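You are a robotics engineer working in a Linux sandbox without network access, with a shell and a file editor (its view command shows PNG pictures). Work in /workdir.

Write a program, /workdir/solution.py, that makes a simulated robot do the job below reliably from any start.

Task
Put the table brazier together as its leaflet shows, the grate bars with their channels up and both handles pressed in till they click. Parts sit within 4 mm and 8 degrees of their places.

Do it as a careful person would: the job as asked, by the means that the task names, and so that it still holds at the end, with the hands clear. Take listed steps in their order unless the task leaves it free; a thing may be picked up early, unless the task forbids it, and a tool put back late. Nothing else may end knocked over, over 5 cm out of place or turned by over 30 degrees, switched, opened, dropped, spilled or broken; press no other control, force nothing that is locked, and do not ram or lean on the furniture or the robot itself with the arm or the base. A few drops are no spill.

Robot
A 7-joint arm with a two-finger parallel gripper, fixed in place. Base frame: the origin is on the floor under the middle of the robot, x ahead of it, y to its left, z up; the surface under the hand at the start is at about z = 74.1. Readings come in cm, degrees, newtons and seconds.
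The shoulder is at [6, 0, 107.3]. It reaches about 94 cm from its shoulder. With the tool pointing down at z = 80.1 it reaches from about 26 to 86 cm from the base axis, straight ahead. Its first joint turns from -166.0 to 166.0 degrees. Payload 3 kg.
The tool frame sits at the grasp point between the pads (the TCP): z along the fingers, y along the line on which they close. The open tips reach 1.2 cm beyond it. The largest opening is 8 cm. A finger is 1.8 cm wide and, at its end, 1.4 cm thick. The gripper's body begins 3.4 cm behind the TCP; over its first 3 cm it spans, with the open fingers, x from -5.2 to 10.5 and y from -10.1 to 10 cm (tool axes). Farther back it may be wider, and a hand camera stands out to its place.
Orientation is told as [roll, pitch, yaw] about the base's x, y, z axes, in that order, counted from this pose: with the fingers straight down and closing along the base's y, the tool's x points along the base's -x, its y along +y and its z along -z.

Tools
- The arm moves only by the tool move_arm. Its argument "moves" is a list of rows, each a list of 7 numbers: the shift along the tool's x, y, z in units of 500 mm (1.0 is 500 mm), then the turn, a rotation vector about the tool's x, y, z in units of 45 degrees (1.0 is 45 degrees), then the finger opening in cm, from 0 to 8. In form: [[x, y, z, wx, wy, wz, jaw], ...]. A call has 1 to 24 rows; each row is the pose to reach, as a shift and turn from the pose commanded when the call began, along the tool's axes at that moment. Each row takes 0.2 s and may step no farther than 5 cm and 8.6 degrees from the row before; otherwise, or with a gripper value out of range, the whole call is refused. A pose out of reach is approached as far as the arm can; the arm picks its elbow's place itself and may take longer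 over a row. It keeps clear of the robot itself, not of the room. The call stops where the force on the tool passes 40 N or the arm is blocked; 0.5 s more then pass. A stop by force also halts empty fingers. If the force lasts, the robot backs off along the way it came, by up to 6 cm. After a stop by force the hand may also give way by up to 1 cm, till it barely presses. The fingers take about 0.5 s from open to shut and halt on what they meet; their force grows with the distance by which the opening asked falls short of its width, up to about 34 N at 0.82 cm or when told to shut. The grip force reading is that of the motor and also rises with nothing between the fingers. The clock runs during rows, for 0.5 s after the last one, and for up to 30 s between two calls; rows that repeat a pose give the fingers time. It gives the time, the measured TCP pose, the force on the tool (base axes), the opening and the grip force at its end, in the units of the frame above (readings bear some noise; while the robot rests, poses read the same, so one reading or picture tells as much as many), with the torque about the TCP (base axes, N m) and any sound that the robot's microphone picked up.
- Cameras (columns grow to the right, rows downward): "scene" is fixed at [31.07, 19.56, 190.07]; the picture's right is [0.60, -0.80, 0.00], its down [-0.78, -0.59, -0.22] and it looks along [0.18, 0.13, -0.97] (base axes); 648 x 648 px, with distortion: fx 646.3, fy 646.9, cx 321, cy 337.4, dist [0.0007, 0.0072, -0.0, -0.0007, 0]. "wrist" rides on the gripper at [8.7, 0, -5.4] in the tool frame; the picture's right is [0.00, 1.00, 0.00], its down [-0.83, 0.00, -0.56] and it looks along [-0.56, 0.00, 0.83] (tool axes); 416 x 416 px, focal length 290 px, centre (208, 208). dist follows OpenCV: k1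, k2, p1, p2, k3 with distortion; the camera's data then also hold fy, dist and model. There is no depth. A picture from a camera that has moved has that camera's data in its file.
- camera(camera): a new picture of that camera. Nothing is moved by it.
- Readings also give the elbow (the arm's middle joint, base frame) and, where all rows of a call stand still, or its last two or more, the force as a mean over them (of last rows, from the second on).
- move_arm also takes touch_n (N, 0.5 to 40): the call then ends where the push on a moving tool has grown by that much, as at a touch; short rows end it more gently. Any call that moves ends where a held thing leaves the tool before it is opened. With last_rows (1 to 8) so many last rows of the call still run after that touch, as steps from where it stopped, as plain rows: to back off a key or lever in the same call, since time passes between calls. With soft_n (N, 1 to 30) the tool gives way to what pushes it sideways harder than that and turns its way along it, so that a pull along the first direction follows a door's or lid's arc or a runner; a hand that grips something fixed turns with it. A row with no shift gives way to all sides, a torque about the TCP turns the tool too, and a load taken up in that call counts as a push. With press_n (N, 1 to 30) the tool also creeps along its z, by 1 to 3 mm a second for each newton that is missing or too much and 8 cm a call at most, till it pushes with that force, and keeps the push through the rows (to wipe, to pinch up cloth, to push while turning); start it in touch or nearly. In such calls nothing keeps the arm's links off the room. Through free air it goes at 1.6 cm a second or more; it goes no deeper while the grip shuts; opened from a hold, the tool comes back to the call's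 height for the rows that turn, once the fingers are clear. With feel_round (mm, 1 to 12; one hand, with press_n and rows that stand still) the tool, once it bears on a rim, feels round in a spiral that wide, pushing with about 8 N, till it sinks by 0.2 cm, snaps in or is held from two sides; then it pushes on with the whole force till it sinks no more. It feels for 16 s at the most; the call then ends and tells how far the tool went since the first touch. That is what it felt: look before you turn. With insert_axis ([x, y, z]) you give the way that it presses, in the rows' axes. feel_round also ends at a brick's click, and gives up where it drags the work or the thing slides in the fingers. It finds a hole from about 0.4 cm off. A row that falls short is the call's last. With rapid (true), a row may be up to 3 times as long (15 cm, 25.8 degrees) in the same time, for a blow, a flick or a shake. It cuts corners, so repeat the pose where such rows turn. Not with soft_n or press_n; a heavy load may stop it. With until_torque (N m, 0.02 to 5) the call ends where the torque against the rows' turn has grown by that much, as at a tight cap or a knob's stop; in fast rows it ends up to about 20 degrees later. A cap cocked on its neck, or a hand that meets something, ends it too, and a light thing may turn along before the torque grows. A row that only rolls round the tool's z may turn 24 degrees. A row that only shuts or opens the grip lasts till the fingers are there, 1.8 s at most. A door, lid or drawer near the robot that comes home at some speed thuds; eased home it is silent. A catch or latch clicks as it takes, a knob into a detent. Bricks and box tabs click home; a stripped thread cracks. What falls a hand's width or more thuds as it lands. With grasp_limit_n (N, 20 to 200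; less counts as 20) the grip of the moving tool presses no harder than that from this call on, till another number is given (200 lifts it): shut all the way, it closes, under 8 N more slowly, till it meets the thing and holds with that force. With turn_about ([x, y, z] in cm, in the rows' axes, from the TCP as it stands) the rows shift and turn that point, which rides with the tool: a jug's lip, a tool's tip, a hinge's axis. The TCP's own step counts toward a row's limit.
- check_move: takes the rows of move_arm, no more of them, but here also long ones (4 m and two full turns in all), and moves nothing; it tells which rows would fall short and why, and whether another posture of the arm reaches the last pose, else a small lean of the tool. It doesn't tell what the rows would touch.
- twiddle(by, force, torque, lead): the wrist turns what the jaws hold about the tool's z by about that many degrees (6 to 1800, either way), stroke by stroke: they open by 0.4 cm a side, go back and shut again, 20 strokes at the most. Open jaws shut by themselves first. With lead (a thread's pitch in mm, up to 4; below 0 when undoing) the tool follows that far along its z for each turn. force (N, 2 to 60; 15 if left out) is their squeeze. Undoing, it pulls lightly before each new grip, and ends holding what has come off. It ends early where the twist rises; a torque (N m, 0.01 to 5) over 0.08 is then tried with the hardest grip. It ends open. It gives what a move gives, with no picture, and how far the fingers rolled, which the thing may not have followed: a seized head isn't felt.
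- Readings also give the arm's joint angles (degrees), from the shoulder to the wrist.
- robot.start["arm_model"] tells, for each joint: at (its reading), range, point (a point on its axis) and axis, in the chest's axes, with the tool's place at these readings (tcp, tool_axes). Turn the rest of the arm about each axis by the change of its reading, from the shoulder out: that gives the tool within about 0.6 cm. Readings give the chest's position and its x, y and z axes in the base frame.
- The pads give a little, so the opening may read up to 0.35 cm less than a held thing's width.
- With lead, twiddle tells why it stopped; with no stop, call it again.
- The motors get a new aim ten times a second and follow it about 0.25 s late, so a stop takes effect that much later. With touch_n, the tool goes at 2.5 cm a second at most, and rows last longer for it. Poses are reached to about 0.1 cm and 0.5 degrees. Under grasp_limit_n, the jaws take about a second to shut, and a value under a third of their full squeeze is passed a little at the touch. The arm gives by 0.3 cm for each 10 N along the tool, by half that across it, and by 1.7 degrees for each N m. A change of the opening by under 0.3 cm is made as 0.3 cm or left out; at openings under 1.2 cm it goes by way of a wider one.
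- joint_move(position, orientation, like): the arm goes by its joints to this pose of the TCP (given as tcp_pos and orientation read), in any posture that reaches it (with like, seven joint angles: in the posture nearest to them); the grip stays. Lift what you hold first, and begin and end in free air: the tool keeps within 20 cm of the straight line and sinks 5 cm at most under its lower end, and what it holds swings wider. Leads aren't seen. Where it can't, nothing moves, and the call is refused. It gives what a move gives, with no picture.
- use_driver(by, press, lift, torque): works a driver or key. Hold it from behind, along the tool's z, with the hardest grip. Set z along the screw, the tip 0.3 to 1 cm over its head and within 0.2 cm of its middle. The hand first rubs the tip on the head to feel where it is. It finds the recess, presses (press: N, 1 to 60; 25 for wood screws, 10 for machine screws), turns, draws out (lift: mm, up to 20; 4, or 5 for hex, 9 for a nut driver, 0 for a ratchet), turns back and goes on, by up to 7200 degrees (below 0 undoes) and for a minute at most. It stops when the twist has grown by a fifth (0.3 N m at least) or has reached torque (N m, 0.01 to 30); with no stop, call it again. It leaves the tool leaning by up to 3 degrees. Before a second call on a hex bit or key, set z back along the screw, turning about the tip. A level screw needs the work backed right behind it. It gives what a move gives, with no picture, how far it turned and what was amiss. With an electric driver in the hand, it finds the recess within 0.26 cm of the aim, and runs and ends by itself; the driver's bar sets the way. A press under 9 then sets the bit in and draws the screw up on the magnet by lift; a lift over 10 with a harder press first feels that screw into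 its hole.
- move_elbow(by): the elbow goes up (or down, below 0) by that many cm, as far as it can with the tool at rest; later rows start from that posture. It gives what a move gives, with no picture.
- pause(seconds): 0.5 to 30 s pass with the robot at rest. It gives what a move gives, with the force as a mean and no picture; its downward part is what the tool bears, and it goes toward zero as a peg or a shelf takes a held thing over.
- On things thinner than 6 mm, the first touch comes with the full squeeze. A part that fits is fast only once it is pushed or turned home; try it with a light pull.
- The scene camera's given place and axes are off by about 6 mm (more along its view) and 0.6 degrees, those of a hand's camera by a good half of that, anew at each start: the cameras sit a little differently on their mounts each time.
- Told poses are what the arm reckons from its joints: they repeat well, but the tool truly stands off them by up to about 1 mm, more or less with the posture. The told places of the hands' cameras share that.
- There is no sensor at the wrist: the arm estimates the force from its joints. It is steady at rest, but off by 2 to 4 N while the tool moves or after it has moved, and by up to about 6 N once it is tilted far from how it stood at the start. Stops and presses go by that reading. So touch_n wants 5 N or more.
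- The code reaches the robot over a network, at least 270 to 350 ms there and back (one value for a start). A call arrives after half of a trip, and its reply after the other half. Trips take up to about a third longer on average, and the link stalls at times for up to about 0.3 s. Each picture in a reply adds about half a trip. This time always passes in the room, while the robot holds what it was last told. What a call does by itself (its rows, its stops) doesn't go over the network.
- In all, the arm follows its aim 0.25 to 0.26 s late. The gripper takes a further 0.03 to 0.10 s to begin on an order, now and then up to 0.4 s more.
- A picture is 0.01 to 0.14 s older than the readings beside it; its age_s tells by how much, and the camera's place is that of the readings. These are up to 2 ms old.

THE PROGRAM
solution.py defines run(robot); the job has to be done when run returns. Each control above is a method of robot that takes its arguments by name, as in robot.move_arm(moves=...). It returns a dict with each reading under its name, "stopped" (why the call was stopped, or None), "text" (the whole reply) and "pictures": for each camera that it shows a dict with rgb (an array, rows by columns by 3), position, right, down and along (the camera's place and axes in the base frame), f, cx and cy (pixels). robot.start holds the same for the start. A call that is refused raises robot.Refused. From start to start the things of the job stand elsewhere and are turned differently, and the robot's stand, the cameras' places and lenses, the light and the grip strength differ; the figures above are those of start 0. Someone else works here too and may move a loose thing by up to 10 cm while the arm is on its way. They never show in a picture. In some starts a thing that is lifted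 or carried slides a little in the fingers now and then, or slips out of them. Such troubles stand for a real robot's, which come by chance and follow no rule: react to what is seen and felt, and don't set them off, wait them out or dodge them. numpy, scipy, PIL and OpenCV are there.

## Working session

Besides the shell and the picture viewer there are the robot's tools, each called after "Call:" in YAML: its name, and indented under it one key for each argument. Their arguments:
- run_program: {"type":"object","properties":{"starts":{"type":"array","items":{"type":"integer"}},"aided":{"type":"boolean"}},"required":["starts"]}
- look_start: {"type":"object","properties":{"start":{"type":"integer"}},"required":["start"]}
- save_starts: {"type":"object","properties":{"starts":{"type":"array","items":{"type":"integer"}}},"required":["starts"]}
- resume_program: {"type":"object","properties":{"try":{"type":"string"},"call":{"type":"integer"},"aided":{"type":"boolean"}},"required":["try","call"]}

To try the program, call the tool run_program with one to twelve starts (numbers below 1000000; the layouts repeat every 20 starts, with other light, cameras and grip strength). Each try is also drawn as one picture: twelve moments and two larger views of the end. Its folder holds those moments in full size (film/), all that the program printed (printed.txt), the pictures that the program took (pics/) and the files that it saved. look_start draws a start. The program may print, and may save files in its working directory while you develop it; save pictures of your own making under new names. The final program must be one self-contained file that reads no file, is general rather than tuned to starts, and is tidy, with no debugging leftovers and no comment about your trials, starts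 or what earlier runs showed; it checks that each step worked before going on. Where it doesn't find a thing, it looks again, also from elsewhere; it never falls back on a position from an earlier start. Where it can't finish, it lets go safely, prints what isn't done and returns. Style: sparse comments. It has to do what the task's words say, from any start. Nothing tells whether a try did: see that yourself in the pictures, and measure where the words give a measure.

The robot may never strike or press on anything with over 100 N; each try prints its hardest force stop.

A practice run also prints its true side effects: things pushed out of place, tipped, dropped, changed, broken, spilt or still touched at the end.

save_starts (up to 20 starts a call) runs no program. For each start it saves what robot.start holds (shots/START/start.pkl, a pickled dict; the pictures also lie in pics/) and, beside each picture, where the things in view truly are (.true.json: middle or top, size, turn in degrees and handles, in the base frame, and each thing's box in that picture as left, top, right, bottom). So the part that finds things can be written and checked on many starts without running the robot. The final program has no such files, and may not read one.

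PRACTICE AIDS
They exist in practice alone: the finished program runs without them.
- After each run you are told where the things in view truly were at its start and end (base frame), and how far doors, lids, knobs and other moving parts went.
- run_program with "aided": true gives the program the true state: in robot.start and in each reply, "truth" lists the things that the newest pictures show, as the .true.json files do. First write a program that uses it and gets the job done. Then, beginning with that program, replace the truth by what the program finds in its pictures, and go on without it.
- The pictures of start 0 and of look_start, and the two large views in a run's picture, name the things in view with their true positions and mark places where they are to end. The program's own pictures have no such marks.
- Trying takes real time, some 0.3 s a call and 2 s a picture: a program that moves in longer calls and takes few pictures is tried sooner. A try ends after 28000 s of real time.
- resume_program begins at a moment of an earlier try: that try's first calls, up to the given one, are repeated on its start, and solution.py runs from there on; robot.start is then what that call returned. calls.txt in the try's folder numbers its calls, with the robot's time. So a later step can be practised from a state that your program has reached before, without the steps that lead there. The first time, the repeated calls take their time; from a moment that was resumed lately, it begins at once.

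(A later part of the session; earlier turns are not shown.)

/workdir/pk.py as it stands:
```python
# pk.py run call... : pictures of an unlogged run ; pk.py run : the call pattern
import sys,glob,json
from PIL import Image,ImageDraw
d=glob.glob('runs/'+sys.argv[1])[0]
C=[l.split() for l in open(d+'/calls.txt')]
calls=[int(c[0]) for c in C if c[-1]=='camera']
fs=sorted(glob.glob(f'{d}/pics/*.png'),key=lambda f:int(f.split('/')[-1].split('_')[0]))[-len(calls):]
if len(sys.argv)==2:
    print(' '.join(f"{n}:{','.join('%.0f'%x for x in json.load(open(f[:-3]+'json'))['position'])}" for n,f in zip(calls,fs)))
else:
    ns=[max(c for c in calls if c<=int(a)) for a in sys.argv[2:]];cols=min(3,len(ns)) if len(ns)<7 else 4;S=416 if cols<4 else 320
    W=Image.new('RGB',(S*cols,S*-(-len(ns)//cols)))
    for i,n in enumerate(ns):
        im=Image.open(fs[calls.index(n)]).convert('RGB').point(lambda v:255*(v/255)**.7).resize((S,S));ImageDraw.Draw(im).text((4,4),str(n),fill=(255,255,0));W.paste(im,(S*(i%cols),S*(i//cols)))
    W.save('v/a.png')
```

Call:
run_program:
  starts: [211,212,213,214,215,216]

```text
start 211: the program ran to its end; ended at 948 s after 462 calls; force stops 0; side effects: none; picture: runs/054_start211/film.png
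truly, at the start (base frame, cm): brazier pan middle [67.3, 12.9, 78.5], turned -90.0 degrees; grate bar middle [44.4, 42.2, 76.4], turned 10.0 degrees; grate bar middle [47.7, 42.8, 76.4], turned 10.0 degrees; grate bar middle [51.1, 43.4, 76.4], turned 10.0 degrees; grate bar middle [54.4, 44.0, 76.4], turned 10.0 degrees; grate bar middle [57.8, 44.7, 76.4], turned 10.0 degrees; grate bar middle [61.1, 45.3, 76.4], turned 10.0 degrees; grate bar middle [64.5, 45.9, 76.4], turned 10.0 degrees; grate bar middle [67.8, 46.5, 76.4], turned 10.0 degrees; grate bar middle [71.1, 47.1, 76.4], turned 10.0 degrees; grate comb middle [46.0, 12.0, 76.2], turned -88.0 degrees; grate comb middle [49.8, 12.1, 76.2], turned -88.0 degrees; grease gutter middle [41.6, 11.8, 75.4], turned -88.0 degrees; small firebrick middle [47.7, -17.8, 75.5], turned -76.0 degrees; small firebrick middle [63.6, -18.6, 75.5], turned 28.0 degrees; small firebrick middle [46.6, -28.1, 75.2], turned -82.0 degrees
truly, at the end (base frame, cm): brazier pan middle [67.4, 13.0, 78.5], turned -90.0 degrees; grate bar middle [68.6, 1.1, 84.8], turned -90.0 degrees; grate bar middle [68.6, 4.0, 84.8], turned -90.0 degrees; grate bar middle [68.5, 7.1, 84.8], turned -90.0 degrees; grate bar middle [68.6, 10.0, 84.8], turned -90.0 degrees; grate bar middle [68.7, 13.1, 84.8], turned -90.0 degrees; grate bar middle [68.6, 16.1, 84.8], turned -90.0 degrees; grate bar middle [68.5, 19.0, 84.8], turned -90.0 degrees; grate bar middle [68.6, 22.0, 84.8], turned -90.0 degrees; grate bar middle [68.6, 25.1, 84.8], turned -90.0 degrees; grate comb middle [75.5, 13.0, 83.4], turned -90.0 degrees; grate comb middle [63.7, 13.0, 83.4], turned -90.0 degrees; grease gutter middle [59.4, 12.9, 82.3], turned -90.0 degrees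; small firebrick middle [69.6, 22.3, 80.5], turned -90.0 degrees; small firebrick middle [69.5, 3.6, 80.5], turned -90.0 degrees; small firebrick middle [69.6, 9.9, 80.5], turned -90.0 degrees
the brazier is assembled

start 212: the program ran to its end; ended at 925 s after 468 calls; force stops 0; side effects: none; picture: runs/054_start212/film.png
truly, at the start (base frame, cm): brazier pan middle [58.4, 28.3, 78.6], turned -86.0 degrees; grate bar middle [33.9, 58.7, 76.5], turned 4.0 degrees; grate bar middle [37.3, 58.9, 76.5], turned 4.0 degrees; grate bar middle [40.7, 59.2, 76.5], turned 4.0 degrees; grate bar middle [44.1, 59.4, 76.5], turned 4.0 degrees; grate bar middle [47.4, 59.6, 76.5], turned 4.0 degrees; grate bar middle [50.8, 59.9, 76.5], turned 4.0 degrees; grate bar middle [54.2, 60.1, 76.5], turned 4.0 degrees; grate bar middle [57.6, 60.3, 76.5], turned 4.0 degrees; grate bar middle [61.0, 60.6, 76.5], turned 4.0 degrees; grate comb middle [39.6, 27.1, 76.3], turned -81.0 degrees; grate comb middle [43.4, 27.7, 76.3], turned -81.0 degrees; grease gutter middle [35.3, 26.5, 75.5], turned -81.0 degrees; small firebrick middle [40.0, -8.6, 75.5], turned -7.0 degrees; small firebrick middle [51.7, -8.1, 75.6], turned 7.0 degrees; small firebrick middle [59.2, -7.2, 75.6], turned 7.0 degrees
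truly, at the end (base frame, cm): brazier pan middle [58.4, 28.3, 78.6], turned -86.0 degrees; grate bar middle [60.6, 16.6, 84.9], turned -86.0 degrees; grate bar middle [60.3, 19.5, 84.9], turned -86.0 degrees; grate bar middle [60.1, 22.5, 84.9], turned -86.0 degrees; grate bar middle [59.8, 25.5, 84.9], turned -86.0 degrees; grate bar middle [59.6, 28.5, 84.9], turned -86.0 degrees; grate bar middle [59.3, 31.5, 84.9], turned -86.0 degrees; grate bar middle [59.2, 34.5, 84.9], turned -86.0 degrees; grate bar middle [59.0, 37.5, 84.9], turned -86.0 degrees; grate bar middle [58.6, 40.5, 84.9], turned -86.0 degrees; grate comb middle [66.6, 29.0, 83.5], turned -86.0 degrees; grate comb middle [54.8, 28.2, 83.5], turned -86.0 degrees; grease gutter middle [50.5, 27.7, 82.4], turned -86.0 degrees; small firebrick middle [61.3, 19.2, 80.6], turned -86.0 degrees; small firebrick middle [60.0, 37.8, 80.6], turned -86.0 degrees; small firebrick middle [60.4, 31.7, 80.6], turned -86.0 degrees
the brazier is assembled

start 213: the program ran to its end; ended at 1373 s after 522 calls; force stops 1, the hardest at 40 N; side effects: none; picture: runs/054_start213/film.png
truly, at the start (base frame, cm): brazier pan middle [65.2, 3.9, 79.2], turned -91.0 degrees; grate bar middle [44.0, 36.1, 77.1], turned -7.0 degrees; grate bar middle [47.4, 35.6, 77.1], turned -7.0 degrees; grate bar middle [50.8, 35.2, 77.1], turned -7.0 degrees; grate bar middle [54.1, 34.7, 77.1], turned -7.0 degrees; grate bar middle [57.5, 34.3, 77.1], turned -7.0 degrees; grate bar middle [60.9, 33.9, 77.1], turned -7.0 degrees; grate bar middle [64.3, 33.4, 77.1], turned -7.0 degrees; grate bar middle [67.6, 33.0, 77.1], turned -7.0 degrees; grate bar middle [71.0, 32.5, 77.1], turned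 -7.0 degrees; grate comb middle [47.4, 3.6, 76.9], turned -91.0 degrees; grate comb middle [51.2, 3.5, 76.9], turned -91.0 degrees; grease gutter middle [43.0, 3.7, 76.0], turned -91.0 degrees; small firebrick middle [46.6, -35.8, 76.1], turned -3.0 degrees; small firebrick middle [54.9, -35.7, 76.1], turned 168.0 degrees; small firebrick middle [62.8, -31.4, 76.1], turned -3.0 degrees
truly, at the end (base frame, cm): brazier pan middle [63.8, 3.7, 79.2], turned -91.0 degrees; grate bar middle [44.0, 36.1, 77.1], turned -7.0 degrees; grate bar middle [47.4, 35.6, 77.1], turned -7.0 degrees; grate bar middle [50.8, 35.2, 77.1], turned -7.0 degrees; grate bar middle [54.1, 34.7, 77.1], turned -7.0 degrees; grate bar middle [57.5, 34.3, 77.1], turned -7.0 degrees; grate bar middle [60.9, 33.9, 77.1], turned -7.0 degrees; grate bar middle [64.3, 33.4, 77.1], turned -7.0 degrees; grate bar middle [67.6, 33.0, 77.1], turned -7.0 degrees; grate bar middle [71.0, 32.5, 77.1], turned -7.0 degrees; grate comb middle [47.4, 3.6, 76.9], turned -91.0 degrees; grate comb middle [51.2, 3.5, 76.9], turned -91.0 degrees; grease gutter middle [43.0, 3.7, 76.0], turned -91.0 degrees; small firebrick middle [66.3, 13.0, 81.1], turned -91.0 degrees; small firebrick middle [65.9, -5.7, 81.1], turned 89.0 degrees; small firebrick middle [66.1, 6.7, 81.1], turned -91.0 degrees
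trying again: the part slipped out of the fingers
trying again: the firebrick does not go in
trying again: the firebrick does not go in
trying again: the pan was not where it had been
trying again: the grease pot does not go in
trying again: the pan was not where it had been
trying again: the grease pot does not go in
trying again: the pan was not where it had been
not done: grease pot, gutter, comb 1, comb 2, grate bar 1, grate bar 2, grate bar 3, grate bar 4, grate bar 5, grate bar 6, grate bar 7, grate bar 8, grate bar 9, handle 1, handle 2

start 214: the program ran to its end; ended at 994 s after 494 calls; force stops 0; side effects: none; picture: runs/054_start214/film.png
truly, at the start (base frame, cm): brazier pan middle [72.3, 25.8, 79.2], turned -86.0 degrees; grate bar middle [46.2, 58.2, 77.1], turned -2.0 degrees; grate bar middle [49.6, 58.2, 77.1], turned -2.0 degrees; grate bar middle [53.0, 58.1, 77.1], turned -2.0 degrees; grate bar middle [56.4, 58.0, 77.1], turned -2.0 degrees; grate bar middle [59.8, 57.9, 77.1], turned -2.0 degrees; grate bar middle [63.2, 57.8, 77.1], turned -2.0 degrees; grate bar middle [66.6, 57.7, 77.1], turned -2.0 degrees; grate bar middle [70.0, 57.6, 77.1], turned -2.0 degrees; grate bar middle [73.4, 57.5, 77.1], turned -2.0 degrees; grate comb middle [52.1, 25.1, 76.9], turned -88.0 degrees; grate comb middle [55.9, 25.3, 76.9], turned -88.0 degrees; grease gutter middle [47.7, 25.0, 76.1], turned -88.0 degrees; small firebrick middle [52.9, -13.6, 76.2], turned 143.0 degrees; small firebrick middle [61.6, -6.8, 76.2], turned 4.0 degrees; small firebrick middle [69.2, -6.2, 76.2], turned 4.0 degrees
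truly, at the end (base frame, cm): brazier pan middle [72.5, 25.8, 79.2], turned -86.0 degrees; grate bar middle [74.7, 14.0, 85.5], turned -86.0 degrees; grate bar middle [74.4, 17.0, 85.5], turned -86.0 degrees; grate bar middle [74.1, 20.0, 85.5], turned -86.0 degrees; grate bar middle [74.0, 23.0, 85.5], turned -86.0 degrees; grate bar middle [73.7, 26.0, 85.5], turned -86.0 degrees; grate bar middle [73.6, 29.0, 85.5], turned -86.0 degrees; grate bar middle [73.3, 31.9, 85.5], turned -86.0 degrees; grate bar middle [73.1, 34.9, 85.5], turned -86.0 degrees; grate bar middle [72.8, 38.0, 85.5], turned -86.0 degrees; grate comb middle [80.6, 26.5, 84.1], turned -86.0 degrees; grate comb middle [68.8, 25.6, 84.1], turned -86.0 degrees; grease gutter middle [64.5, 25.2, 83.0], turned -86.0 degrees; small firebrick middle [73.9, 35.3, 81.2], turned 94.0 degrees; small firebrick middle [75.4, 16.6, 81.2], turned -86.0 degrees; small firebrick middle [74.4, 29.1, 81.2], turned -86.0 degrees
the brazier is assembled

start 215: the program ran to its end; ended at 986 s after 474 calls; force stops 1, the hardest at 40 N; side effects: none; picture: runs/054_start215/film.png
truly, at the start (base frame, cm): brazier pan middle [63.2, 3.5, 79.9], turned -92.0 degrees; grate bar middle [52.8, 36.6, 77.8], turned 1.0 degrees; grate bar middle [56.2, 36.6, 77.8], turned 1.0 degrees; grate bar middle [59.6, 36.7, 77.8], turned 1.0 degrees; grate bar middle [63.0, 36.7, 77.8], turned 1.0 degrees; grate bar middle [66.4, 36.7, 77.8], turned 1.0 degrees; grate bar middle [69.8, 36.8, 77.8], turned 1.0 degrees; grate bar middle [73.2, 36.8, 77.8], turned 1.0 degrees; grate bar middle [76.6, 36.8, 77.8], turned 1.0 degrees; grate bar middle [80.0, 36.9, 77.8], turned 1.0 degrees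; grate comb middle [45.3, 6.3, 77.6], turned -94.0 degrees; grate comb middle [49.1, 6.0, 77.6], turned -94.0 degrees; grease gutter middle [40.9, 6.6, 76.8], turned -94.0 degrees; small firebrick middle [42.2, -24.5, 76.9], turned -102.0 degrees; small firebrick middle [51.0, -34.7, 76.9], turned 177.0 degrees; small firebrick middle [58.9, -28.6, 76.9], turned -2.0 degrees
truly, at the end (base frame, cm): brazier pan middle [63.4, 3.4, 79.9], turned -92.0 degrees; grate bar middle [64.4, -8.5, 86.2], turned -92.0 degrees; grate bar middle [64.4, -5.6, 86.2], turned -92.0 degrees; grate bar middle [64.4, -2.6, 86.2], turned -92.0 degrees; grate bar middle [64.5, 0.4, 86.2], turned -92.0 degrees; grate bar middle [64.6, 3.4, 86.2], turned -92.0 degrees; grate bar middle [64.8, 6.4, 86.2], turned -92.0 degrees; grate bar middle [64.8, 9.4, 86.2], turned -92.0 degrees; grate bar middle [64.9, 12.4, 86.2], turned -91.0 degrees; grate bar middle [65.0, 15.4, 86.2], turned -92.0 degrees; grate comb middle [71.6, 3.2, 84.8], turned -92.0 degrees; grate comb middle [59.7, 3.6, 84.8], turned -92.0 degrees; grease gutter middle [55.5, 3.7, 83.7], turned -92.0 degrees; small firebrick middle [65.9, 12.6, 81.9], turned -92.0 degrees; small firebrick middle [65.4, -6.0, 81.9], turned 88.0 degrees; small firebrick middle [65.7, 6.5, 81.9], turned -92.0 degrees
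the brazier is assembled

start 216: the program ran to its end; ended at 1034 s after 497 calls; force stops 0; side effects: none; picture: runs/054_start216/film.png
truly, at the start (base frame, cm): brazier pan middle [57.5, -39.5, 79.7], turned -129.0 degrees; grate bar middle [62.9, -4.1, 77.6], turned -43.0 degrees; grate bar middle [65.4, -6.4, 77.6], turned -43.0 degrees; grate bar middle [67.9, -8.7, 77.6], turned -43.0 degrees; grate bar middle [70.4, -11.0, 77.6], turned -43.0 degrees; grate bar middle [72.8, -13.3, 77.6], turned -43.0 degrees; grate bar middle [75.3, -15.7, 77.6], turned -43.0 degrees; grate bar middle [77.8, -18.0, 77.6], turned -43.0 degrees; grate bar middle [80.3, -20.3, 77.6], turned -43.0 degrees; grate bar middle [82.8, -22.6, 77.6], turned -43.0 degrees; grate comb middle [43.9, -26.4, 77.3], turned -128.0 degrees; grate comb middle [46.9, -28.7, 77.3], turned -128.0 degrees; grease gutter middle [40.4, -23.7, 76.5], turned -128.0 degrees; small firebrick middle [18.8, -51.6, 76.5], turned -90.0 degrees; small firebrick middle [27.6, -62.3, 76.6], turned 133.0 degrees; small firebrick middle [31.7, -66.5, 76.6], turned -49.0 degrees
truly, at the end (base frame, cm): brazier pan middle [57.4, -39.4, 79.7], turned -129.0 degrees; grate bar middle [51.0, -49.5, 86.0], turned -128.0 degrees; grate bar middle [52.8, -47.2, 86.0], turned -129.0 degrees; grate bar middle [54.6, -44.8, 86.0], turned -128.0 degrees; grate bar middle [56.5, -42.5, 86.0], turned -129.0 degrees; grate bar middle [58.3, -40.1, 86.0], turned -129.0 degrees; grate bar middle [60.2, -37.8, 86.0], turned -129.0 degrees; grate bar middle [62.1, -35.4, 86.0], turned -129.0 degrees; grate bar middle [64.0, -33.1, 86.0], turned -129.0 degrees; grate bar middle [65.8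, -30.7, 86.0], turned -129.0 degrees; grate comb middle [63.8, -44.4, 84.5], turned -128.0 degrees; grate comb middle [54.6, -37.1, 84.5], turned -129.0 degrees; grease gutter middle [51.2, -34.4, 83.4], turned -129.0 degrees; small firebrick middle [64.9, -33.5, 81.6], turned -129.0 degrees; small firebrick middle [61.2, -38.4, 81.6], turned 51.0 degrees; small firebrick middle [57.2, -43.2, 81.6], turned -129.0 degrees
the brazier is assembled
```

```bash
cd /workdir && ls runs/054_start213 && cat runs/054_start213/printed.txt | head -30 && wc -l runs/054_start213/calls.txt && python3 pk.py 054_start213 | tail -30
```

```text
calls.txt
film
film.png
pics
printed.txt
solution.py
trying again: the part slipped out of the fingers
trying again: the firebrick does not go in
trying again: the firebrick does not go in
trying again: the pan was not where it had been
trying again: the grease pot does not go in
trying again: the pan was not where it had been
trying again: the grease pot does not go in
trying again: the pan was not where it had been
not done: grease pot, gutter, comb 1, comb 2, grate bar 1, grate bar 2, grate bar 3, grate bar 4, grate bar 5, grate bar 6, grate bar 7, grate bar 8, grate bar 9, handle 1, handle 2
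522 runs/054_start213/calls.txt
1:14,74,154 3:33,-17,118 5:38,-1,118 7:34,15,118 9:58,-36,101 11:65,-5,102 13:48,-1,103 15:65,-2,98 17:59,24,101 19:50,36,103 21:57,34,101 23:56,11,100 25:42,4,103 27:62,5,100 29:56,-3,100 31:56,-26,101 33:49,-28,103 35:42,-44,90 37:46,-44,85 43:59,12,90 48:59,13,89 54:59,13,89 64:59,17,93 66:59,10,93 68:49,-43,90 70:53,-44,85 76:59,-5,90 81:60,-5,90 91:59,-9,93 93:59,-2,93 95:58,-40,89 97:62,-39,84 105:63,-17,99 107:50,-24,98 109:60,-30,102 111:51,-38,99 113:64,-43,100 118:63,-40,85 120:59,7,89 125:59,7,90 131:59,7,89 137:59,7,89 143:59,7,90 149:59,7,90 155:59,7,90 157:59,7,90 162:59,7,90 168:59,7,90 174:59,7,90 180:58,7,90 186:58,7,90 192:59,7,90 194:53,-43,85 201:56,-22,99 203:43,-27,98 205:54,-36,102 207:42,-41,99 209:55,-47,100 211:60,16,99 213:54,5,99 215:66,6,102 217:62,-4,99 219:73,-1,100 222:56,-22,99 224:43,-27,98 226:54,-36,102 228:42,-41,99 230:55,-48,100 235:53,-43,85 237:59,7,89 242:60,7,90 251:58,10,93 253:58,3,93 255:73,-18,99 257:61,-26,98 259:62,-27,102 261:63,-40,99 263:76,-44,100 268:73,-40,85 270:58,1,90 275:58,1,90 281:58,1,90 290:58,4,93 292:58,-3,93 294:45,-9,99 296:32,-15,98 298:44,-22,102 300:33,-29,99 302:46,-34,100 307:38,-27,85 310:64,3,91 313:33,17,118 315:38,2,118 317:34,-14,118 318:34,-14,118 322:64,4,91 328:64,3,91 334:64,3,91 340:64,4,91 346:64,4,91 352:64,4,91 358:64,4,91 362:38,-35,85 369:49,-22,99 371:36,-26,98 373:46,-36,102 375:33,-40,99 377:45,-47,100 379:49,13,99 381:44,3,99 383:55,3,102 385:51,-6,100 387:62,-3,100 390:49,-22,99 392:35,-26,98 394:45,-36,102 396:33,-40,99 398:45,-47,100 403:39,-32,85 407:64,4,91 410:32,18,118 412:38,2,118 414:34,-14,118 415:34,-14,118 419:64,4,91 425:64,4,91 431:64,4,90 437:64,4,91 443:65,4,91 449:64,3,92 455:64,4,92 457:53,-44,86 464:56,-22,99 466:43,-27,98 468:54,-36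,102 470:42,-41,99 472:55,-47,100 474:50,13,99 476:44,3,99 478:55,3,102 480:51,-6,99 482:62,-4,100 485:56,-22,99 487:43,-27,98 489:54,-36,102 491:42,-41,99 493:54,-48,100 498:46,-36,86 502:64,4,91 508:64,4,91 510:32,18,118 512:38,2,118 514:34,-14,118 516:38,-35,86
```

```bash
cd /workdir && cat src/g_job.py
```

```text
# ---------------------------------------------------------------- the job

# Camera stations in the pan's frame: target, heading, slant and distance.
STATIONS = [((32, -12, 0), 0, 8, 30), ((30, 1, 0), 0, 20, 30), ((7, 0, 7), 0, 25, 22), ((7, 0, 7), -65, 25, 22),
            ((0, -17, 0), 0, 12, 30), ((-7, 0, 7), 0, 25, 22), ((-30, 1, 0), 0, 20, 30), ((-32, -12, 0), 0, 8, 30),
            ((-30, -7, 0), 90, 20, 30), ((-7, 0, 7), 90, 35, 22), ((0, -17, 0), 90, 10, 30), ((7, 0, 7), 90, 5, 22),
            ((30, -7, 0), 90, 20, 30)]
UPRIGHT = [1, 1, 1, 0.01, 0.01, 2]
NUDGES = ((0, 0), (0, 0), (0.12, 0), (-0.12, 0), (0, 0.12), (0, -0.12))


class Job:
    def __init__(self, robot):
        self.robot, self.arm = robot, Arm(robot)
        self.errors = {"scene": np.eye(4), "wrist": np.eye(4)}
        self.bench = self.held = self.hold = self.pinch = self.taken = self.reviewed = None
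        self.clicked, self.doubts, self.tries = set(), [], 0

    # -- moving

    def travel(self, target, jaw=None):
        arm, top = self.arm, self.bench.frame[2, 3] + CEILING
        if abs(arm.reading["joint angles"][2]) > 85 and not self.held and abs(target - arm.aim).max() > 12:
            log("NOTE unwind")  #dev
            arm.unwind(top)
        try:
            self.go_round(target, jaw)
        except Stuck:
            log("NOTE stuck")  #dev
            arm.unwind(top)
            self.go_round(target, jaw)

    def go_round(self, target, jaw):
        """Goes to the target, with a load no higher than it takes to clear everything."""
        arm, bench = self.arm, self.bench
        jaw = arm.jaw if jaw is None or self.held else jaw
        openings = {arm.opening} if self.held or abs(jaw - arm.opening) < 0.5 else {arm.opening, jaw}

        def free(T):
            gaps = [min(bench.room(T, opening, self.held)) for opening in openings]
            if self.held:
                gaps.append(bench.distances(carry(T @ self.hold, self.held.kind.shape.points), self.held).min())
            return min(gaps) > 1.0

        change = untwist(inv(arm.aim) @ target)
        shares = np.linspace(0, 1, int(np.linalg.norm(change[:3]) / 2 + np.linalg.norm(change[3:]) / 8) + 3)
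        low, top = min(arm.aim[2, 3], target[2, 3]), bench.frame[2, 3] + CEILING
        if not self.held and len(shares) > 11:
            low = max(low, top - 8)
        for height in [*np.arange(low, top, 1.5), top]:
            start, end = (above(T, max(0, height - T[2, 3])) for T in (arm.aim, target))
            if all(free(T) for T in between(start, end, shares)):
                break
        start = above(start, min(0, top - start[2, 3]))
        if jaw != arm.jaw and start[2, 3] > arm.aim[2, 3]:
            arm.follow(start)
        way = [T for T, other in ((start, arm.aim), (end, target)) if abs(T[2, 3] - other[2, 3]) > 0.2]
        arm.follow(*way, target, jaw=jaw)

    def within_reach(self, pose):
        excess = wrist_turn(pose) - np.clip(wrist_turn(pose), -140, 140)
        pose = level(pose[:3, 3], -excess) @ shift(*-pose[:3, 3]) @ pose
        for _ in range(40):
            if stretch(pose) > REACH - 2:
                pose = shift(*unit(SHOULDER[:2] - pose[:2, 3])) @ pose
            elif stretch(pose) < 29:
                pose = shift(*unit(pose[:2, 3] - SHOULDER[:2])) @ pose
            elif min(self.bench.room(pose, 8)) < 1 and pose[2, 3] < self.bench.frame[2, 3] + CEILING - 1:
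                pose = above(pose, 1)
            else:
                break
        return pose

    # -- looking

    def look(self):
        picture = self.robot.camera(camera="wrist")["pictures"]["wrist"]
        return View(picture, "wrist", self.errors, self.arm.opening)

    def look_from(self, pose):
        if self.bench:
            self.travel(self.within_reach(pose), 8)
        else:
            self.arm.follow(pose, jaw=8)
        return self.look()

    def look_along(self, part, yaw, aside, height, back=0):
        frame = level(part.centre, yaw)
        aside *= np.sign(frame[:2, 1] @ frame[:2, 3]) * (1 if stretch(frame @ DOWN) < 36 else -1)
        ahead = min(0, 6.5 - part.kind.half[0]) - back
        return self.look_from(frame @ shift(ahead, aside, part.kind.height / 2 + height) @ DOWN)

    def overview(self, heading, offsets=(30, 0, -30)):
        side = 1 if azimuth(self.arm.pose[:3, 3]) > heading else -1
        headings = [heading + side * a for a in offsets]
        targets = [carry(level([*SHOULDER[:2], BENCH_GUESS], a), [55, 0, 0]) for a in headings]
        return [self.look_from(looking(target, a, 28, 50)) for target, a in zip(targets, headings)]

    def tour(self, stations):
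        frame = self.bench.frame
        order = 1 if carry(inv(frame), self.arm.pose[:3, 3])[0] > 0 else -1
        return [self.look_from(looking(carry(frame, target), yaw_of(frame) + 90 + yaw, slant, distance))
                for target, yaw, slant, distance in stations[::order]][::order]

    def circle(self, spot):
        """Pictures of a spot from all the sides that the wrist allows."""
        x, y, _ = carry(inv(self.bench.pan.pose), spot)
        height = 6 if abs(x) < 20 and y > -12 else 1
        target = [*spot[:2], self.bench.frame[2, 3] + height]
        return [self.look_from(looking(target, azimuth(spot) + yaw, slant, 29 - height))
                for yaw, slant in ((-60, 30), (0, 32), (30, 2), (60, 30), (125, 25))]

    # -- keeping track of things

    def prepare(self):
        scene = View(self.robot.camera(camera="scene")["pictures"]["scene"], "scene", self.errors)
        heading = azimuth(seen_spot(scene, BENCH_GUESS))
        for offsets in ((30, 0, -30), (-45, -15, 15, 45), (70, 55, -55, -70)):
            wide = self.overview(heading, offsets)
            find_fingers(wide)
            quality, pan = find_pan(wide, BENCH_GUESS)
            log("pan", quality, untwist(pan))  #dev
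            if quality > 0.38:
                break
        else:
            raise Mishap("the pan was not found")
        self.bench = Bench(pan, find_leaflets(wide, pan))
        views = self.tour(STATIONS)
        close = [view for view, station in zip(views, STATIONS) if station[0][2]]
        pan = fit(PAN, pan, wide + close, UPRIGHT, spreads=(5, 3))
        pan = calibrate(PAN, pan, wide + close, UPRIGHT, [0.5] * 6)
        log("calibrated", untwist(self.errors["wrist"]), untwist(pan), support(PAN, pan, close))  #dev
        self.bench = Bench(pan, find_leaflets(wide, pan))
        self.take_stock(wide + [view for view in views if view not in close])
        self.bench.homes = [p.pose for p in self.bench.parts if p.kind is BRICK and tilt_of(p.pose) < 4]

    def take_stock(self, views):
        """Adds the missing parts that the pictures show standing on the trays."""
        bench, found = self.bench, []

        def on_bench(T):
            x, y, _ = carry(inv(bench.pan.pose), T[:3, 3])
            return (abs(x) > 15.7 or y < -11.5) and bench.before_leaflets(T[:3, 3]) > 1

        def off_rack(T):
            bars = [carry(inv(S), T[:3, 3])[:2] for _, kind, S in found if kind is BAR]
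            return on_bench(T) and sum((abs(offset) < [12, 8]).all() for offset in bars) < 2

        # The bars come before the bricks, since the gaps in their rack have much the same outline.
        for kind in filter(bench.lacks, reversed(KIT)):
            frame, wanted = above(bench.frame, STANDING.get(kind, TRAY)), off_rack if kind is BRICK else on_bench
            model, screens = Part(kind, frame).model, [(PAN.shape, bench.pan.pose)]
            found += [(q, kind, T) for q, T in find_parts(model, views, frame, KIT[kind], screens, wanted)]
        for _, kind, T in sorted(found, key=first, reverse=True):
            taken = any(max(overlap(kind, T, p.kind, p.pose), overlap(p.kind, p.pose, kind, T)) > 0.3
                        for p in bench.parts)
            if not taken and bench.lacks(kind):
                bench.parts.append(Part(kind, T))
                bench.stands += [Part(STANDS[kind], T)] if kind in STANDS else []
                log("stock", kind.name, _, untwist(inv(bench.frame) @ T)[:3], tilt_of(T))  #dev

    def survey(self):
        """Finds the pan and the parts on the trays anew."""
        log("NOTE survey")  #dev
        bench = self.bench
        views = self.find_pan_again() + self.tour([station for station in STATIONS if not station[0][2]])
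        stands, bench.stands, bench.parts = bench.stands, [], [p for p in bench.parts if p.place or p.stray]
        self.take_stock(views)
        bench.keep_stands(stands)
        if any(map(bench.lacks, KIT)):
            self.find_strays(views + self.tour([station for station in STATIONS if station[0][2]]))

    def review(self, spot):
        """Sees how things lie round a spot where something has happened."""
        bench, known, views = self.bench, list(self.bench.parts), self.circle(spot)
        log_review(self, spot, views)  #dev
        self.reviewed = spot
        self.check_pan(views)
        self.find_strays(views)
        unsure = [part for part in known if not self.recheck(part, views)]
        if unsure:
            bench.parts = [part for part in bench.parts if part not in unsure]
            self.find_strays(views, unsure)
        for part in unsure:
            there = support(part.model.plain(), part.pose, views, bench.screens(part)) > 0.4
            log("NOTE unsure", part.kind.name, there)  #dev
            if there and bench.lacks(part.kind) and bench.can_lie(part):
                bench.parts.append(part)

    def recheck(self, part, views):
        """Follows a part that may have been nudged; false if the pictures leave it in doubt."""
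        kind, screens = part.model.plain(), self.bench.screens(part)
        if exposure(kind, part.pose, views, screens) < (2 if part.place else 1.2):
            return True
        T = fit(kind, part.pose, views, ANY_POSE, screens, (2, 1.3))
        quality = support(kind, T, views, screens)
        seen = quality > (0.5 if part.kind is HANDLE else 0.62)
        change = np.linalg.norm(carry(T, kind.shape.corners) - carry(part.pose, kind.shape.corners), axis=1).mean()
        if seen and change > 0.3:
            part.pose, part.stray = T, part.stray or not part.mounted or tilt_of(T) > 10
            self.examine(part)
        log("  recheck", kind.name, quality, tilt_of(T), part.stray, part.place and part.place.name)  #dev
        return seen

    def find_strays(self, views, unsure=()):
        """Adds the missing parts that the pictures show, however they lie."""
        bench = self.bench
        for kind in KIT:
            while bench.lacks(kind):
                screens = bench.screens(None)
                poses = find_anywhere(kind, views, screens, bench.may_be_part)
                poses += [T for p in unsure if p.kind is kind for T in rolled_fits(kind, p.pose, views, screens)]
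                sign, part = self.likeliest(kind, poses, views)
                log("NOTE sign", kind.name, sign)  #dev
                if sign > 0.1:
                    close = nearest(views, part.pose) if sign > 0.7 else self.circle(part.centre)
                    poses = rolled_fits(kind, part.pose, close, screens)
                    poses += [] if sign > 0.7 else find_anywhere(kind, close, screens, bench.may_be_part)
                    sign, part = self.likeliest(kind, poses, close)
                    part and log_fit("stray", part, part.pose, close, screens, sign)  #dev
                if sign < (0.45 if kind is BAR else 0.3):
                    break
                bench.parts.append(part)
                self.examine(part)
                log("NOTE found", sign, carry(inv(bench.pan.pose), part.centre).round(), round(tilt_of(part.pose)), part.place and part.place.name or "")  #dev

    def examine(self, part):
        """Sees whether a part lies in a place and, from close by, how a stray one is rolled."""
        if part.kind in (COMB, BAR, HANDLE) and part.stray:
            yaw = azimuth(part.centre) + 45
            yaw += wrap(yaw_of(part.pose) - yaw, 180)
            views = [self.look_along(part, yaw, aside, 7, back) for aside, back in ((0, 9), (-4, 0), (4, 0))]
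            self.refit(part, views)
        self.bench.assign(part)

    def likeliest(self, kind, poses, views):
        parts = filter(self.bench.can_lie, (Part(kind, twins(kind, T)[0], stray=True) for T in poses))
        return max(((evidence(kind, p.pose, nearest(views, p.pose), self.bench.screens(p)), p) for p in parts),
                   key=first, default=(0, None))

    def find_pan_again(self):
        pan = self.bench.pan
        wide = self.overview(azimuth(pan.centre))
        if not self.check_pan(wide):
            tries = [settle(PAN, pan.pose @ turn(z=yaw), wide, grid((11, 0.5), (11, 0.5), 0, 0, 0, (4, 2)),
                            [1, 1, 0.01, 0.01, 0.01, 2], slack=4) for yaw in range(-30, 31, 10)]
            self.bench.move_pan(max(tries, key=first)[1])
            log("NOTE pan refound", max(tries, key=first)[0])  #dev
        return wide

    def check_pan(self, views):
        """Follows the pan, which slides easily; false if the pictures don't show it nearby."""
        pan, sigma = self.bench.pan, [0.03, 0.03, 0.001, 0.001, 0.001, 0.05]
        screens = self.bench.screens(pan)
        T = fit(PAN, pan.pose, views, sigma, screens, (2, 1.3))
        quality = support(PAN, T, views, screens)
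        better, moved = settle(PAN, T, views, grid((1.2, 0.1), (1.2, 0.1), 0, 0, 0, (3, 0.75)), sigma, screens)
        if better > max(quality + 0.06, 0.4):
            quality, T = better, moved
        before = pan.pose  #dev
        if quality > 0.35:
            self.bench.move_pan(T)
        log_fit("pan", pan, before, views, screens, quality)  #dev
        return quality > 0.35

    def refit(self, part, views):
        """Finds a part near its known pose; false if the newest picture doesn't show it there."""
        screens = self.bench.screens(part)
        kind = part.kind.plain() if part.stray or part.place else part.model
        sigma = (1, 1, 0.3, 5, 3, 3) if len(views) > 1 else (1, 1, 0.03, 0.7, 0.2, 3)
        offsets = grid((0.8, 0.1), (0.6, 0.075), 0, 0, 0, (1.5, 0.75))
        before = part.pose  #dev
        part.pose = settle(kind, part.pose, views, offsets, sigma, screens)[1]
        if len(views) > 1 and (part.kind is BAR or part.stray and tilt_of(part.pose) > 20):
            unrolled = part.pose  #dev
            part.pose = true_roll(part.kind, part.pose, views, screens)
            log("NOTE roll" if abs(tilt_of(unrolled) - tilt_of(part.pose)) > 10 else "roll", round(tilt_of(unrolled)), round(tilt_of(part.pose)), *[support(kind.plain(), T, views, screens, 99) for T in (unrolled, part.pose)])  #dev
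        quality = support(kind, part.pose, views[-1:], screens)
        log_fit("refit", part, before, views, screens, quality)  #dev
        return quality > (0.35 if kind.cue else 0.5)

    def check_hold(self):
        """Finds how the part sits in the fingers: it may be askew, or have slid."""
< truncated lines 286-369 >
...ve, way = shove
            log("NOTE push", part.kind.name, way, limit, tilt_of(move.tool @ DOWN))  #dev
            gone = self.sweep(move, way + 0.4 * unit(way), force=10)
            part.pose = shift(*gone - 0.4 * unit(gone)) @ part.pose
            self.review(part.centre)
        return bool(shove)

    def sweep(self, move, way, force, pinching=False):
        """Lowers the fingers behind or round something and moves it along; gives the way that they went."""
        arm, gone = self.arm, np.zeros(3)
        self.travel(move.back(4), move.opening)
        if not arm.feel(move.tool, 2.0, 6) or abs(arm.pose - move.tool)[2, 3] < 0.2:
            if pinching:
                arm.grip(0)
            arm.feel(shift(*way) @ arm.aim, 2.5, force)
            gone = (arm.pose - move.tool)[:3, 3] * [1, 1, 0]
            if pinching:
                arm.grip(move.opening)
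            arm.follow(shift(*-0.4 * unit(way)) @ arm.aim)
        arm.follow(above(arm.aim, 4), pace=1.0)
        return gone

    def drag(self, part, goal, limit):
        """Slides a part by its top, a little at a time, and no more once its tray comes along."""
        bench = self.bench
        shove = bench.may_drag and bench.clearing(part, goal, limit, bench.dragging)
        if shove:
            log("NOTE drag", part.kind.name, shove[1], limit)  #dev
            before = np.array([p.centre for p in bench.parts])
            part.pose = shift(*self.rub(shove[0], 3 * unit(shove[1]), 5)) @ part.pose
            if part.stray:
                self.review(part.centre)
            self.survey()
            shifts = [np.linalg.norm(before - p.centre, axis=1).min() for p in bench.parts if p.kind is HANDLE]
            bench.may_drag = max(shifts, default=0) < 1
            log("NOTE tray", np.array(shifts))  #dev
        return bool(shove)

    def slide_home(self, place):
        """Slides a brick that has just missed its bay into it; false if there is none."""
        bench = self.bench
        for part in bench.candidates(place, True):
            if shove := bench.homing(part, bench.pan.pose @ place.pose):
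                log("NOTE home", shove[1], tilt_of(part.pose), tilt_of(shove[0].tool @ DOWN))  #dev
                bench.failed.append(shove[0].tool)
                self.rub(*shove, 5)
                self.review(part.centre)
                return True
        return False

    def pull_tray(self, kind):
        pulls = self.bench.pulls[kind]
        shove = len(pulls) < 1 + (kind is BAR) and self.bench.tray_pull(kind)
        if shove:
            log("NOTE pull", kind.name, shove[1], tilt_of(shove[0].tool @ DOWN))  #dev
            pulls.append((shove[0], self.slide_tray(kind, *shove)))
            self.survey()
        return bool(shove)

    def tidy(self):
        """Slides the pan back once the gap is empty, and the emptied trays that were drawn far."""
        bench = self.bench
        if any(map(bench.in_front, bench.parts)):
            return
        if bench.set_back:
            self.slide_pan(-bench.set_back)
        for kind, pulls in bench.pulls.items():
            way = sum(gone for _, gone in pulls)
            if np.linalg.norm(way) > 4.4 and not any(place.kind is kind for place in self.undone()):
                move, gone = pulls[-1]
                move.tool = shift(*gone) @ move.tool
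                pulls.clear()
                self.slide_tray(kind, move, unit(way) - way)

    def slide_tray(self, kind, move, way):
        gone = self.sweep(move, way, 25, pinching=True) if kind is BAR else self.rub(move, way, 12)
        for stand in (s for s in self.bench.stands if s.kind is STANDS[kind]):
            stand.pose = shift(*gone) @ stand.pose
        return gone

    def rub(self, move, way, force):
        arm = self.arm
        self.travel(move.back(4), move.opening)
        arm.feel(move.back(-0.7), 1.5, 6)
        gone = arm.rub(way, force) if abs(arm.pose - move.tool)[2, 3] < 0.4 else 0 * way
        with contextlib.suppress(Upset):
            arm.follow(above(arm.aim, 4), pace=1.0)
        return gone

    def approach(self, part, grip):
        move = self.bench.easiest(self.bench.picks(part, grip), part)[1]
        if move is None:
            raise Mishap(f"the {part.kind.name} can't be taken as planned")
        log("   lean", tilt_of(move.tool @ DOWN), "wrist", wrist_turn(move.tool), stretch(move.tool), move.opening, np.array(self.bench.room(move.tool, move.opening, part)))  #dev
        return move

    def aim_at(self, part, grip):
        """Finds a part on its tray exactly, from two sides."""
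        views = [self.look_along(part, heading_of(self.approach(part, grip).tool), 4, 8)]
        if self.refit(part, views):
            move = self.approach(part, grip)
            self.travel(move.back(grip.pinch.depth + 2), max(move.opening, 4))
            if self.refit(part, views + [self.look()]):
                part.stray = part.kind is BAR and tilt_of(part.pose) > 15
                return
        self.bench.parts.remove(part)
        raise Mishap(f"the {part.kind.name} is not where it was")

    def pick(self, part, grip):
        arm, pinch = self.arm, grip.pinch
        if not part.stray:
            self.aim_at(part, grip)
        move = self.approach(part, grip)
        if part.stray or abs(untwist(inv(arm.aim) @ move.tool)[3:]).max() > 8:
            self.travel(move.back(pinch.depth + 2 + part.stray), move.opening)
        if not part.stray:
            arm.follow(move.back(pinch.depth + 0.5), jaw=move.opening)
        spare = max(0.3, (grip.bite - 0.6 * pinch.depth) * part.stray)
        thin = pinch.depth < 0.6
        for wider in (0, 0.5) if part.stray else (0,):
            if wider:
                arm.follow(shift(*0.6 * move.way) @ arm.aim, pace=1.0)
                arm.grip(move.opening + wider)
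            if not arm.feel(move.back(-0.3 * thin), 2.0, 7) or (arm.pose - move.tool)[:3, 3] @ move.way < spare:
                if thin:
                    arm.ease()
                arm.grip(0)
                break
        if not (arm.squeezes() and pinch.width - 0.3 < arm.opening < max(pinch.width + 0.2, move.opening - 0.3)):
            self.bench.failed.append(move.tool)
            arm.grip(max(arm.jaw, move.opening))
            arm.follow(move.back(pinch.depth + 3), pace=1.0)
            raise Upset(f"the fingers did not get round the {part.kind.name}")
        self.held, self.pinch, self.hold = part, pinch, pinch.centred(inv(arm.pose) @ move.pose)
        self.taken, self.tries = move, 2 * grip.direct
        aside = self.bench.way_out(part, move)
        if aside.any():
            log("NOTE way out", aside)  #dev
            arm.follow(above(arm.aim, 0.5), shift(*aside) @ above(arm.aim, 0.5), pace=0.7)
        arm.follow(above(arm.aim, 3), pace=0.7)
        if abs((self.hold @ pinch.frame)[1, 2]) > 0.06 or part.stray:
            self.check_hold()

    # -- putting

    def put(self, place):
        arm, bench, part = self.arm, self.bench, self.held
        kind, depth = part.kind, HANDLING[part.kind].seat
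        move = bench.easiest(bench.puts(part, bench.pan.pose @ place.pose, self.hold, self.pinch), part)[1]
        if move is None:
            raise Mishap(f"the {kind.name} can't be set down as it is held")
        seat = inv(bench.pan.pose) @ move.pose
        log("put", untwist(inv(place.pose) @ seat), np.array(bench.room(move.tool, move.opening, part)), stretch(move.tool), wrist_turn(move.tool))  #dev
        hover = RIM - BOARD if kind is POT else depth + 1.3
        self.travel(above(move.tool, hover))
        arm.heard = ""
        slack = {HANDLE: 1.5, BRICK: 0.2}.get(kind, 0.3)
        for attempt, nudge in enumerate(NUDGES):
            if not self.check_pan([self.check_hold()]) and self.tries:
                self.find_pan_again()
                raise Mishap("the pan was not where it had been")
            tool = bench.pan.pose @ seat @ shift(*nudge) @ inv(self.hold)
            arm.follow(above(tool, depth + 0.7), pace=1.5)
            arm.follow(above(tool, depth + 0.3))
            arm.feel(above(tool, -0.1 if kind is BRICK else -0.2), 1.2, 6)
            log("seated", arm.pose[2, 3] - tool[2, 3], arm.force)  #dev
            if arm.pose[2, 3] > tool[2, 3] + slack and (kind is POT or attempt) and kind is not BAR:
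                arm.wriggle()
                log("seated", arm.pose[2, 3] - tool[2, 3], arm.force, "wriggled")  #dev
            if arm.pose[2, 3] < tool[2, 3] + slack:
                part.pose, part.stray = bench.pan.pose @ place.pose, True
                return self.let_go(move.way, {BAR: 0.25, BRICK: 0.25, GUTTER: 0.32}.get(kind, 0.4))
            arm.follow(above(tool, hover), pace=1.0)
        raise Upset(f"the {kind.name} does not go in")

    def let_go(self, way, play):
        arm, self.held = self.arm, None
        if arm.opening > 3:  # from a full squeeze the jaws spring open too far
            arm.jaw = arm.opening - 0.37
        arm.ease()
        arm.grip(max(self.pinch.width, arm.opening) + play)
        arm.follow(shift(*max(2.5, self.pinch.depth + 1) * way) @ arm.aim, pace=0.6)

    def press(self, part):
        """Presses a handle with the shut fingers till it clicks."""
        arm = self.arm

        def clicked():
            return "snap" in arm.heard or "click" in arm.heard

        for spot in (0, 3, -3):
            tool = level(carry(part.pose, [spot, 0, HANDLE.height + 1.2]), heading_of(arm.aim)) @ DOWN
            self.travel(above(tool, 2.5), 0.0)
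            arm.feel(above(tool, -1), 1.2, 6)
            for _ in range(10):
                if arm.force[2] < 27:
                    arm.send([above(arm.aim, -0.1), above(arm.aim, -0.2)], press_n=30)
            if not clicked():
                arm.send([above(arm.aim, -0.1 * step) for step in range(1, 16)])
            log("pressed", arm.pose[2, 3] - tool[2, 3], arm.force, arm.heard)  #dev
            arm.follow(above(tool, 3), pace=1.0)
            if clicked():
                return
        raise Upset("the handle did not click")

    def check_place(self, part):
        """Looks from two sides whether a part sits in its place, and its neighbours still do."""
        bench, kind = self.bench, part.kind
        heading = yaw_of(bench.frame) + 90 if kind is POT else heading_of(self.arm.aim)
        views = [self.look_along(part, heading, aside, 6.5) for aside in (-3.5, 3.5)]
        self.check_pan(views)
        beside = [p for p in bench.others(part) if p.kind is kind and np.linalg.norm(p.centre - part.centre) < 7]
        for other in [part] + beside:
            place, before = other.place, other.pose
            seen = self.refit(other, views)
            log("placed", kind.name, seen, untwist(inv(before) @ other.pose))  #dev
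            if not (seen and bench.assign(other)):
                other.place, other.pose = place, before
                raise Upset(f"a {kind.name} does not sit right")

    def lay_down(self):
        """Lays what is held aside, as upright as the hand can, or else back where it was."""
        arm, bench, part = self.arm, self.bench, self.held
        rests = bench.rests(part, bench.pan.pose @ self.undone()[0].pose)
        move = bench.easiest(bench.lays(rests, self.hold, self.pinch), part)[1] or self.taken
        log("NOTE lay", carry(inv(bench.pan.pose), move.pose[:3, 3]).round(), round(tilt_of(move.pose)), "lean", round(tilt_of(move.tool @ DOWN)))  #dev
        bench.failed.append(move.tool)
        self.travel(above(move.tool, 3))
        self.check_hold()
        arm.feel(move.pose @ inv(self.hold), 2.0, 6)
        bench.parts.remove(part)
        self.doubts.append(carry(move.pose, part.kind.middle))
        self.let_go(move.way, 0.6)

    # -- the whole

    def undone(self):
        return [place for place in PLACES if not (self.bench and self.bench.occupant(place))
                or place.kind is HANDLE and place not in self.clicked]

    def fill(self, place):
        bench, kind = self.bench, place.kind
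        log("=====", place.name)  #dev
        if not self.held and not bench.occupant(place):
            if self.slide_home(place):
                return
            part, grip = self.choose(place)
            if part.stray and (self.reviewed is None or np.linalg.norm((part.centre - self.reviewed)[:2]) > 8):
                return self.review(part.centre)
            self.reviewed = None
            self.pick(part, grip)
        part = self.held or bench.occupant(place)
        if self.held:
            self.tries -= 1
            if self.tries < 0:
                return self.lay_down()
            self.put(place)
        if kind is HANDLE:
            self.press(part)
            self.clicked.add(place)
        self.check_place(part)

    def step(self):
        if self.held:
            self.check_hold()
            return self.fill(self.undone()[0])
        if self.doubts:
            return self.review(self.doubts.pop())
        if any(map(self.bench.lacks, KIT)):
            self.survey()
        self.tidy()
        for place in self.undone()[:1]:
            self.fill(place)

    def assemble(self):
        self.prepare()
        steps = collections.Counter()
        while (self.undone() or self.doubts) and steps[len(self.undone())] < 20:
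            steps[len(self.undone())] += 1
            save_state(self)  #dev
            try:
                self.step()
            except Mishap as mishap:
                print(f"trying again: {mishap}")
                log("MISHAP", mishap)  #dev
                if isinstance(mishap, Upset):
                    self.doubts = [self.arm.pose[:3, 3]]
                else:
                    steps[len(self.undone())] += 2
                if isinstance(mishap, Slip) and self.held:
                    self.bench.parts.remove(self.held)
                    self.held = None

    def withdraw(self):
        """Lays down what is still held, and takes the hand away from the work."""
        if self.held:
            with contextlib.suppress(Mishap):
                self.lay_down()
        if self.held and self.arm.squeezes():
            self.arm.feel(above(self.arm.aim, -CEILING), 2.5, 6)
            self.let_go(UP, 0.6)
        self.held = None
        if self.bench:
            heading = azimuth(self.bench.pan.centre)
            self.travel(level([*SHOULDER[:2], self.bench.frame[2, 3] + CEILING], heading) @ shift(40) @ DOWN, 8)


def run(robot):
    robot = Spy(robot)  #dev
    job = Job(robot)
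    job.prepare = (lambda: 0) if restore(job) else job.prepare  #dev
    for stage in (job.assemble, job.withdraw):
        try:
            stage()
        except Exception as problem:
            print(f"stopped: {problem!r}")
            log("NOTE CRASH", repr(problem))  #dev
        log_truth(job)  #dev
    left = ", ".join(place.name for place in job.undone())
    print(f"not done: {left}" if left else "the brazier is assembled")
```

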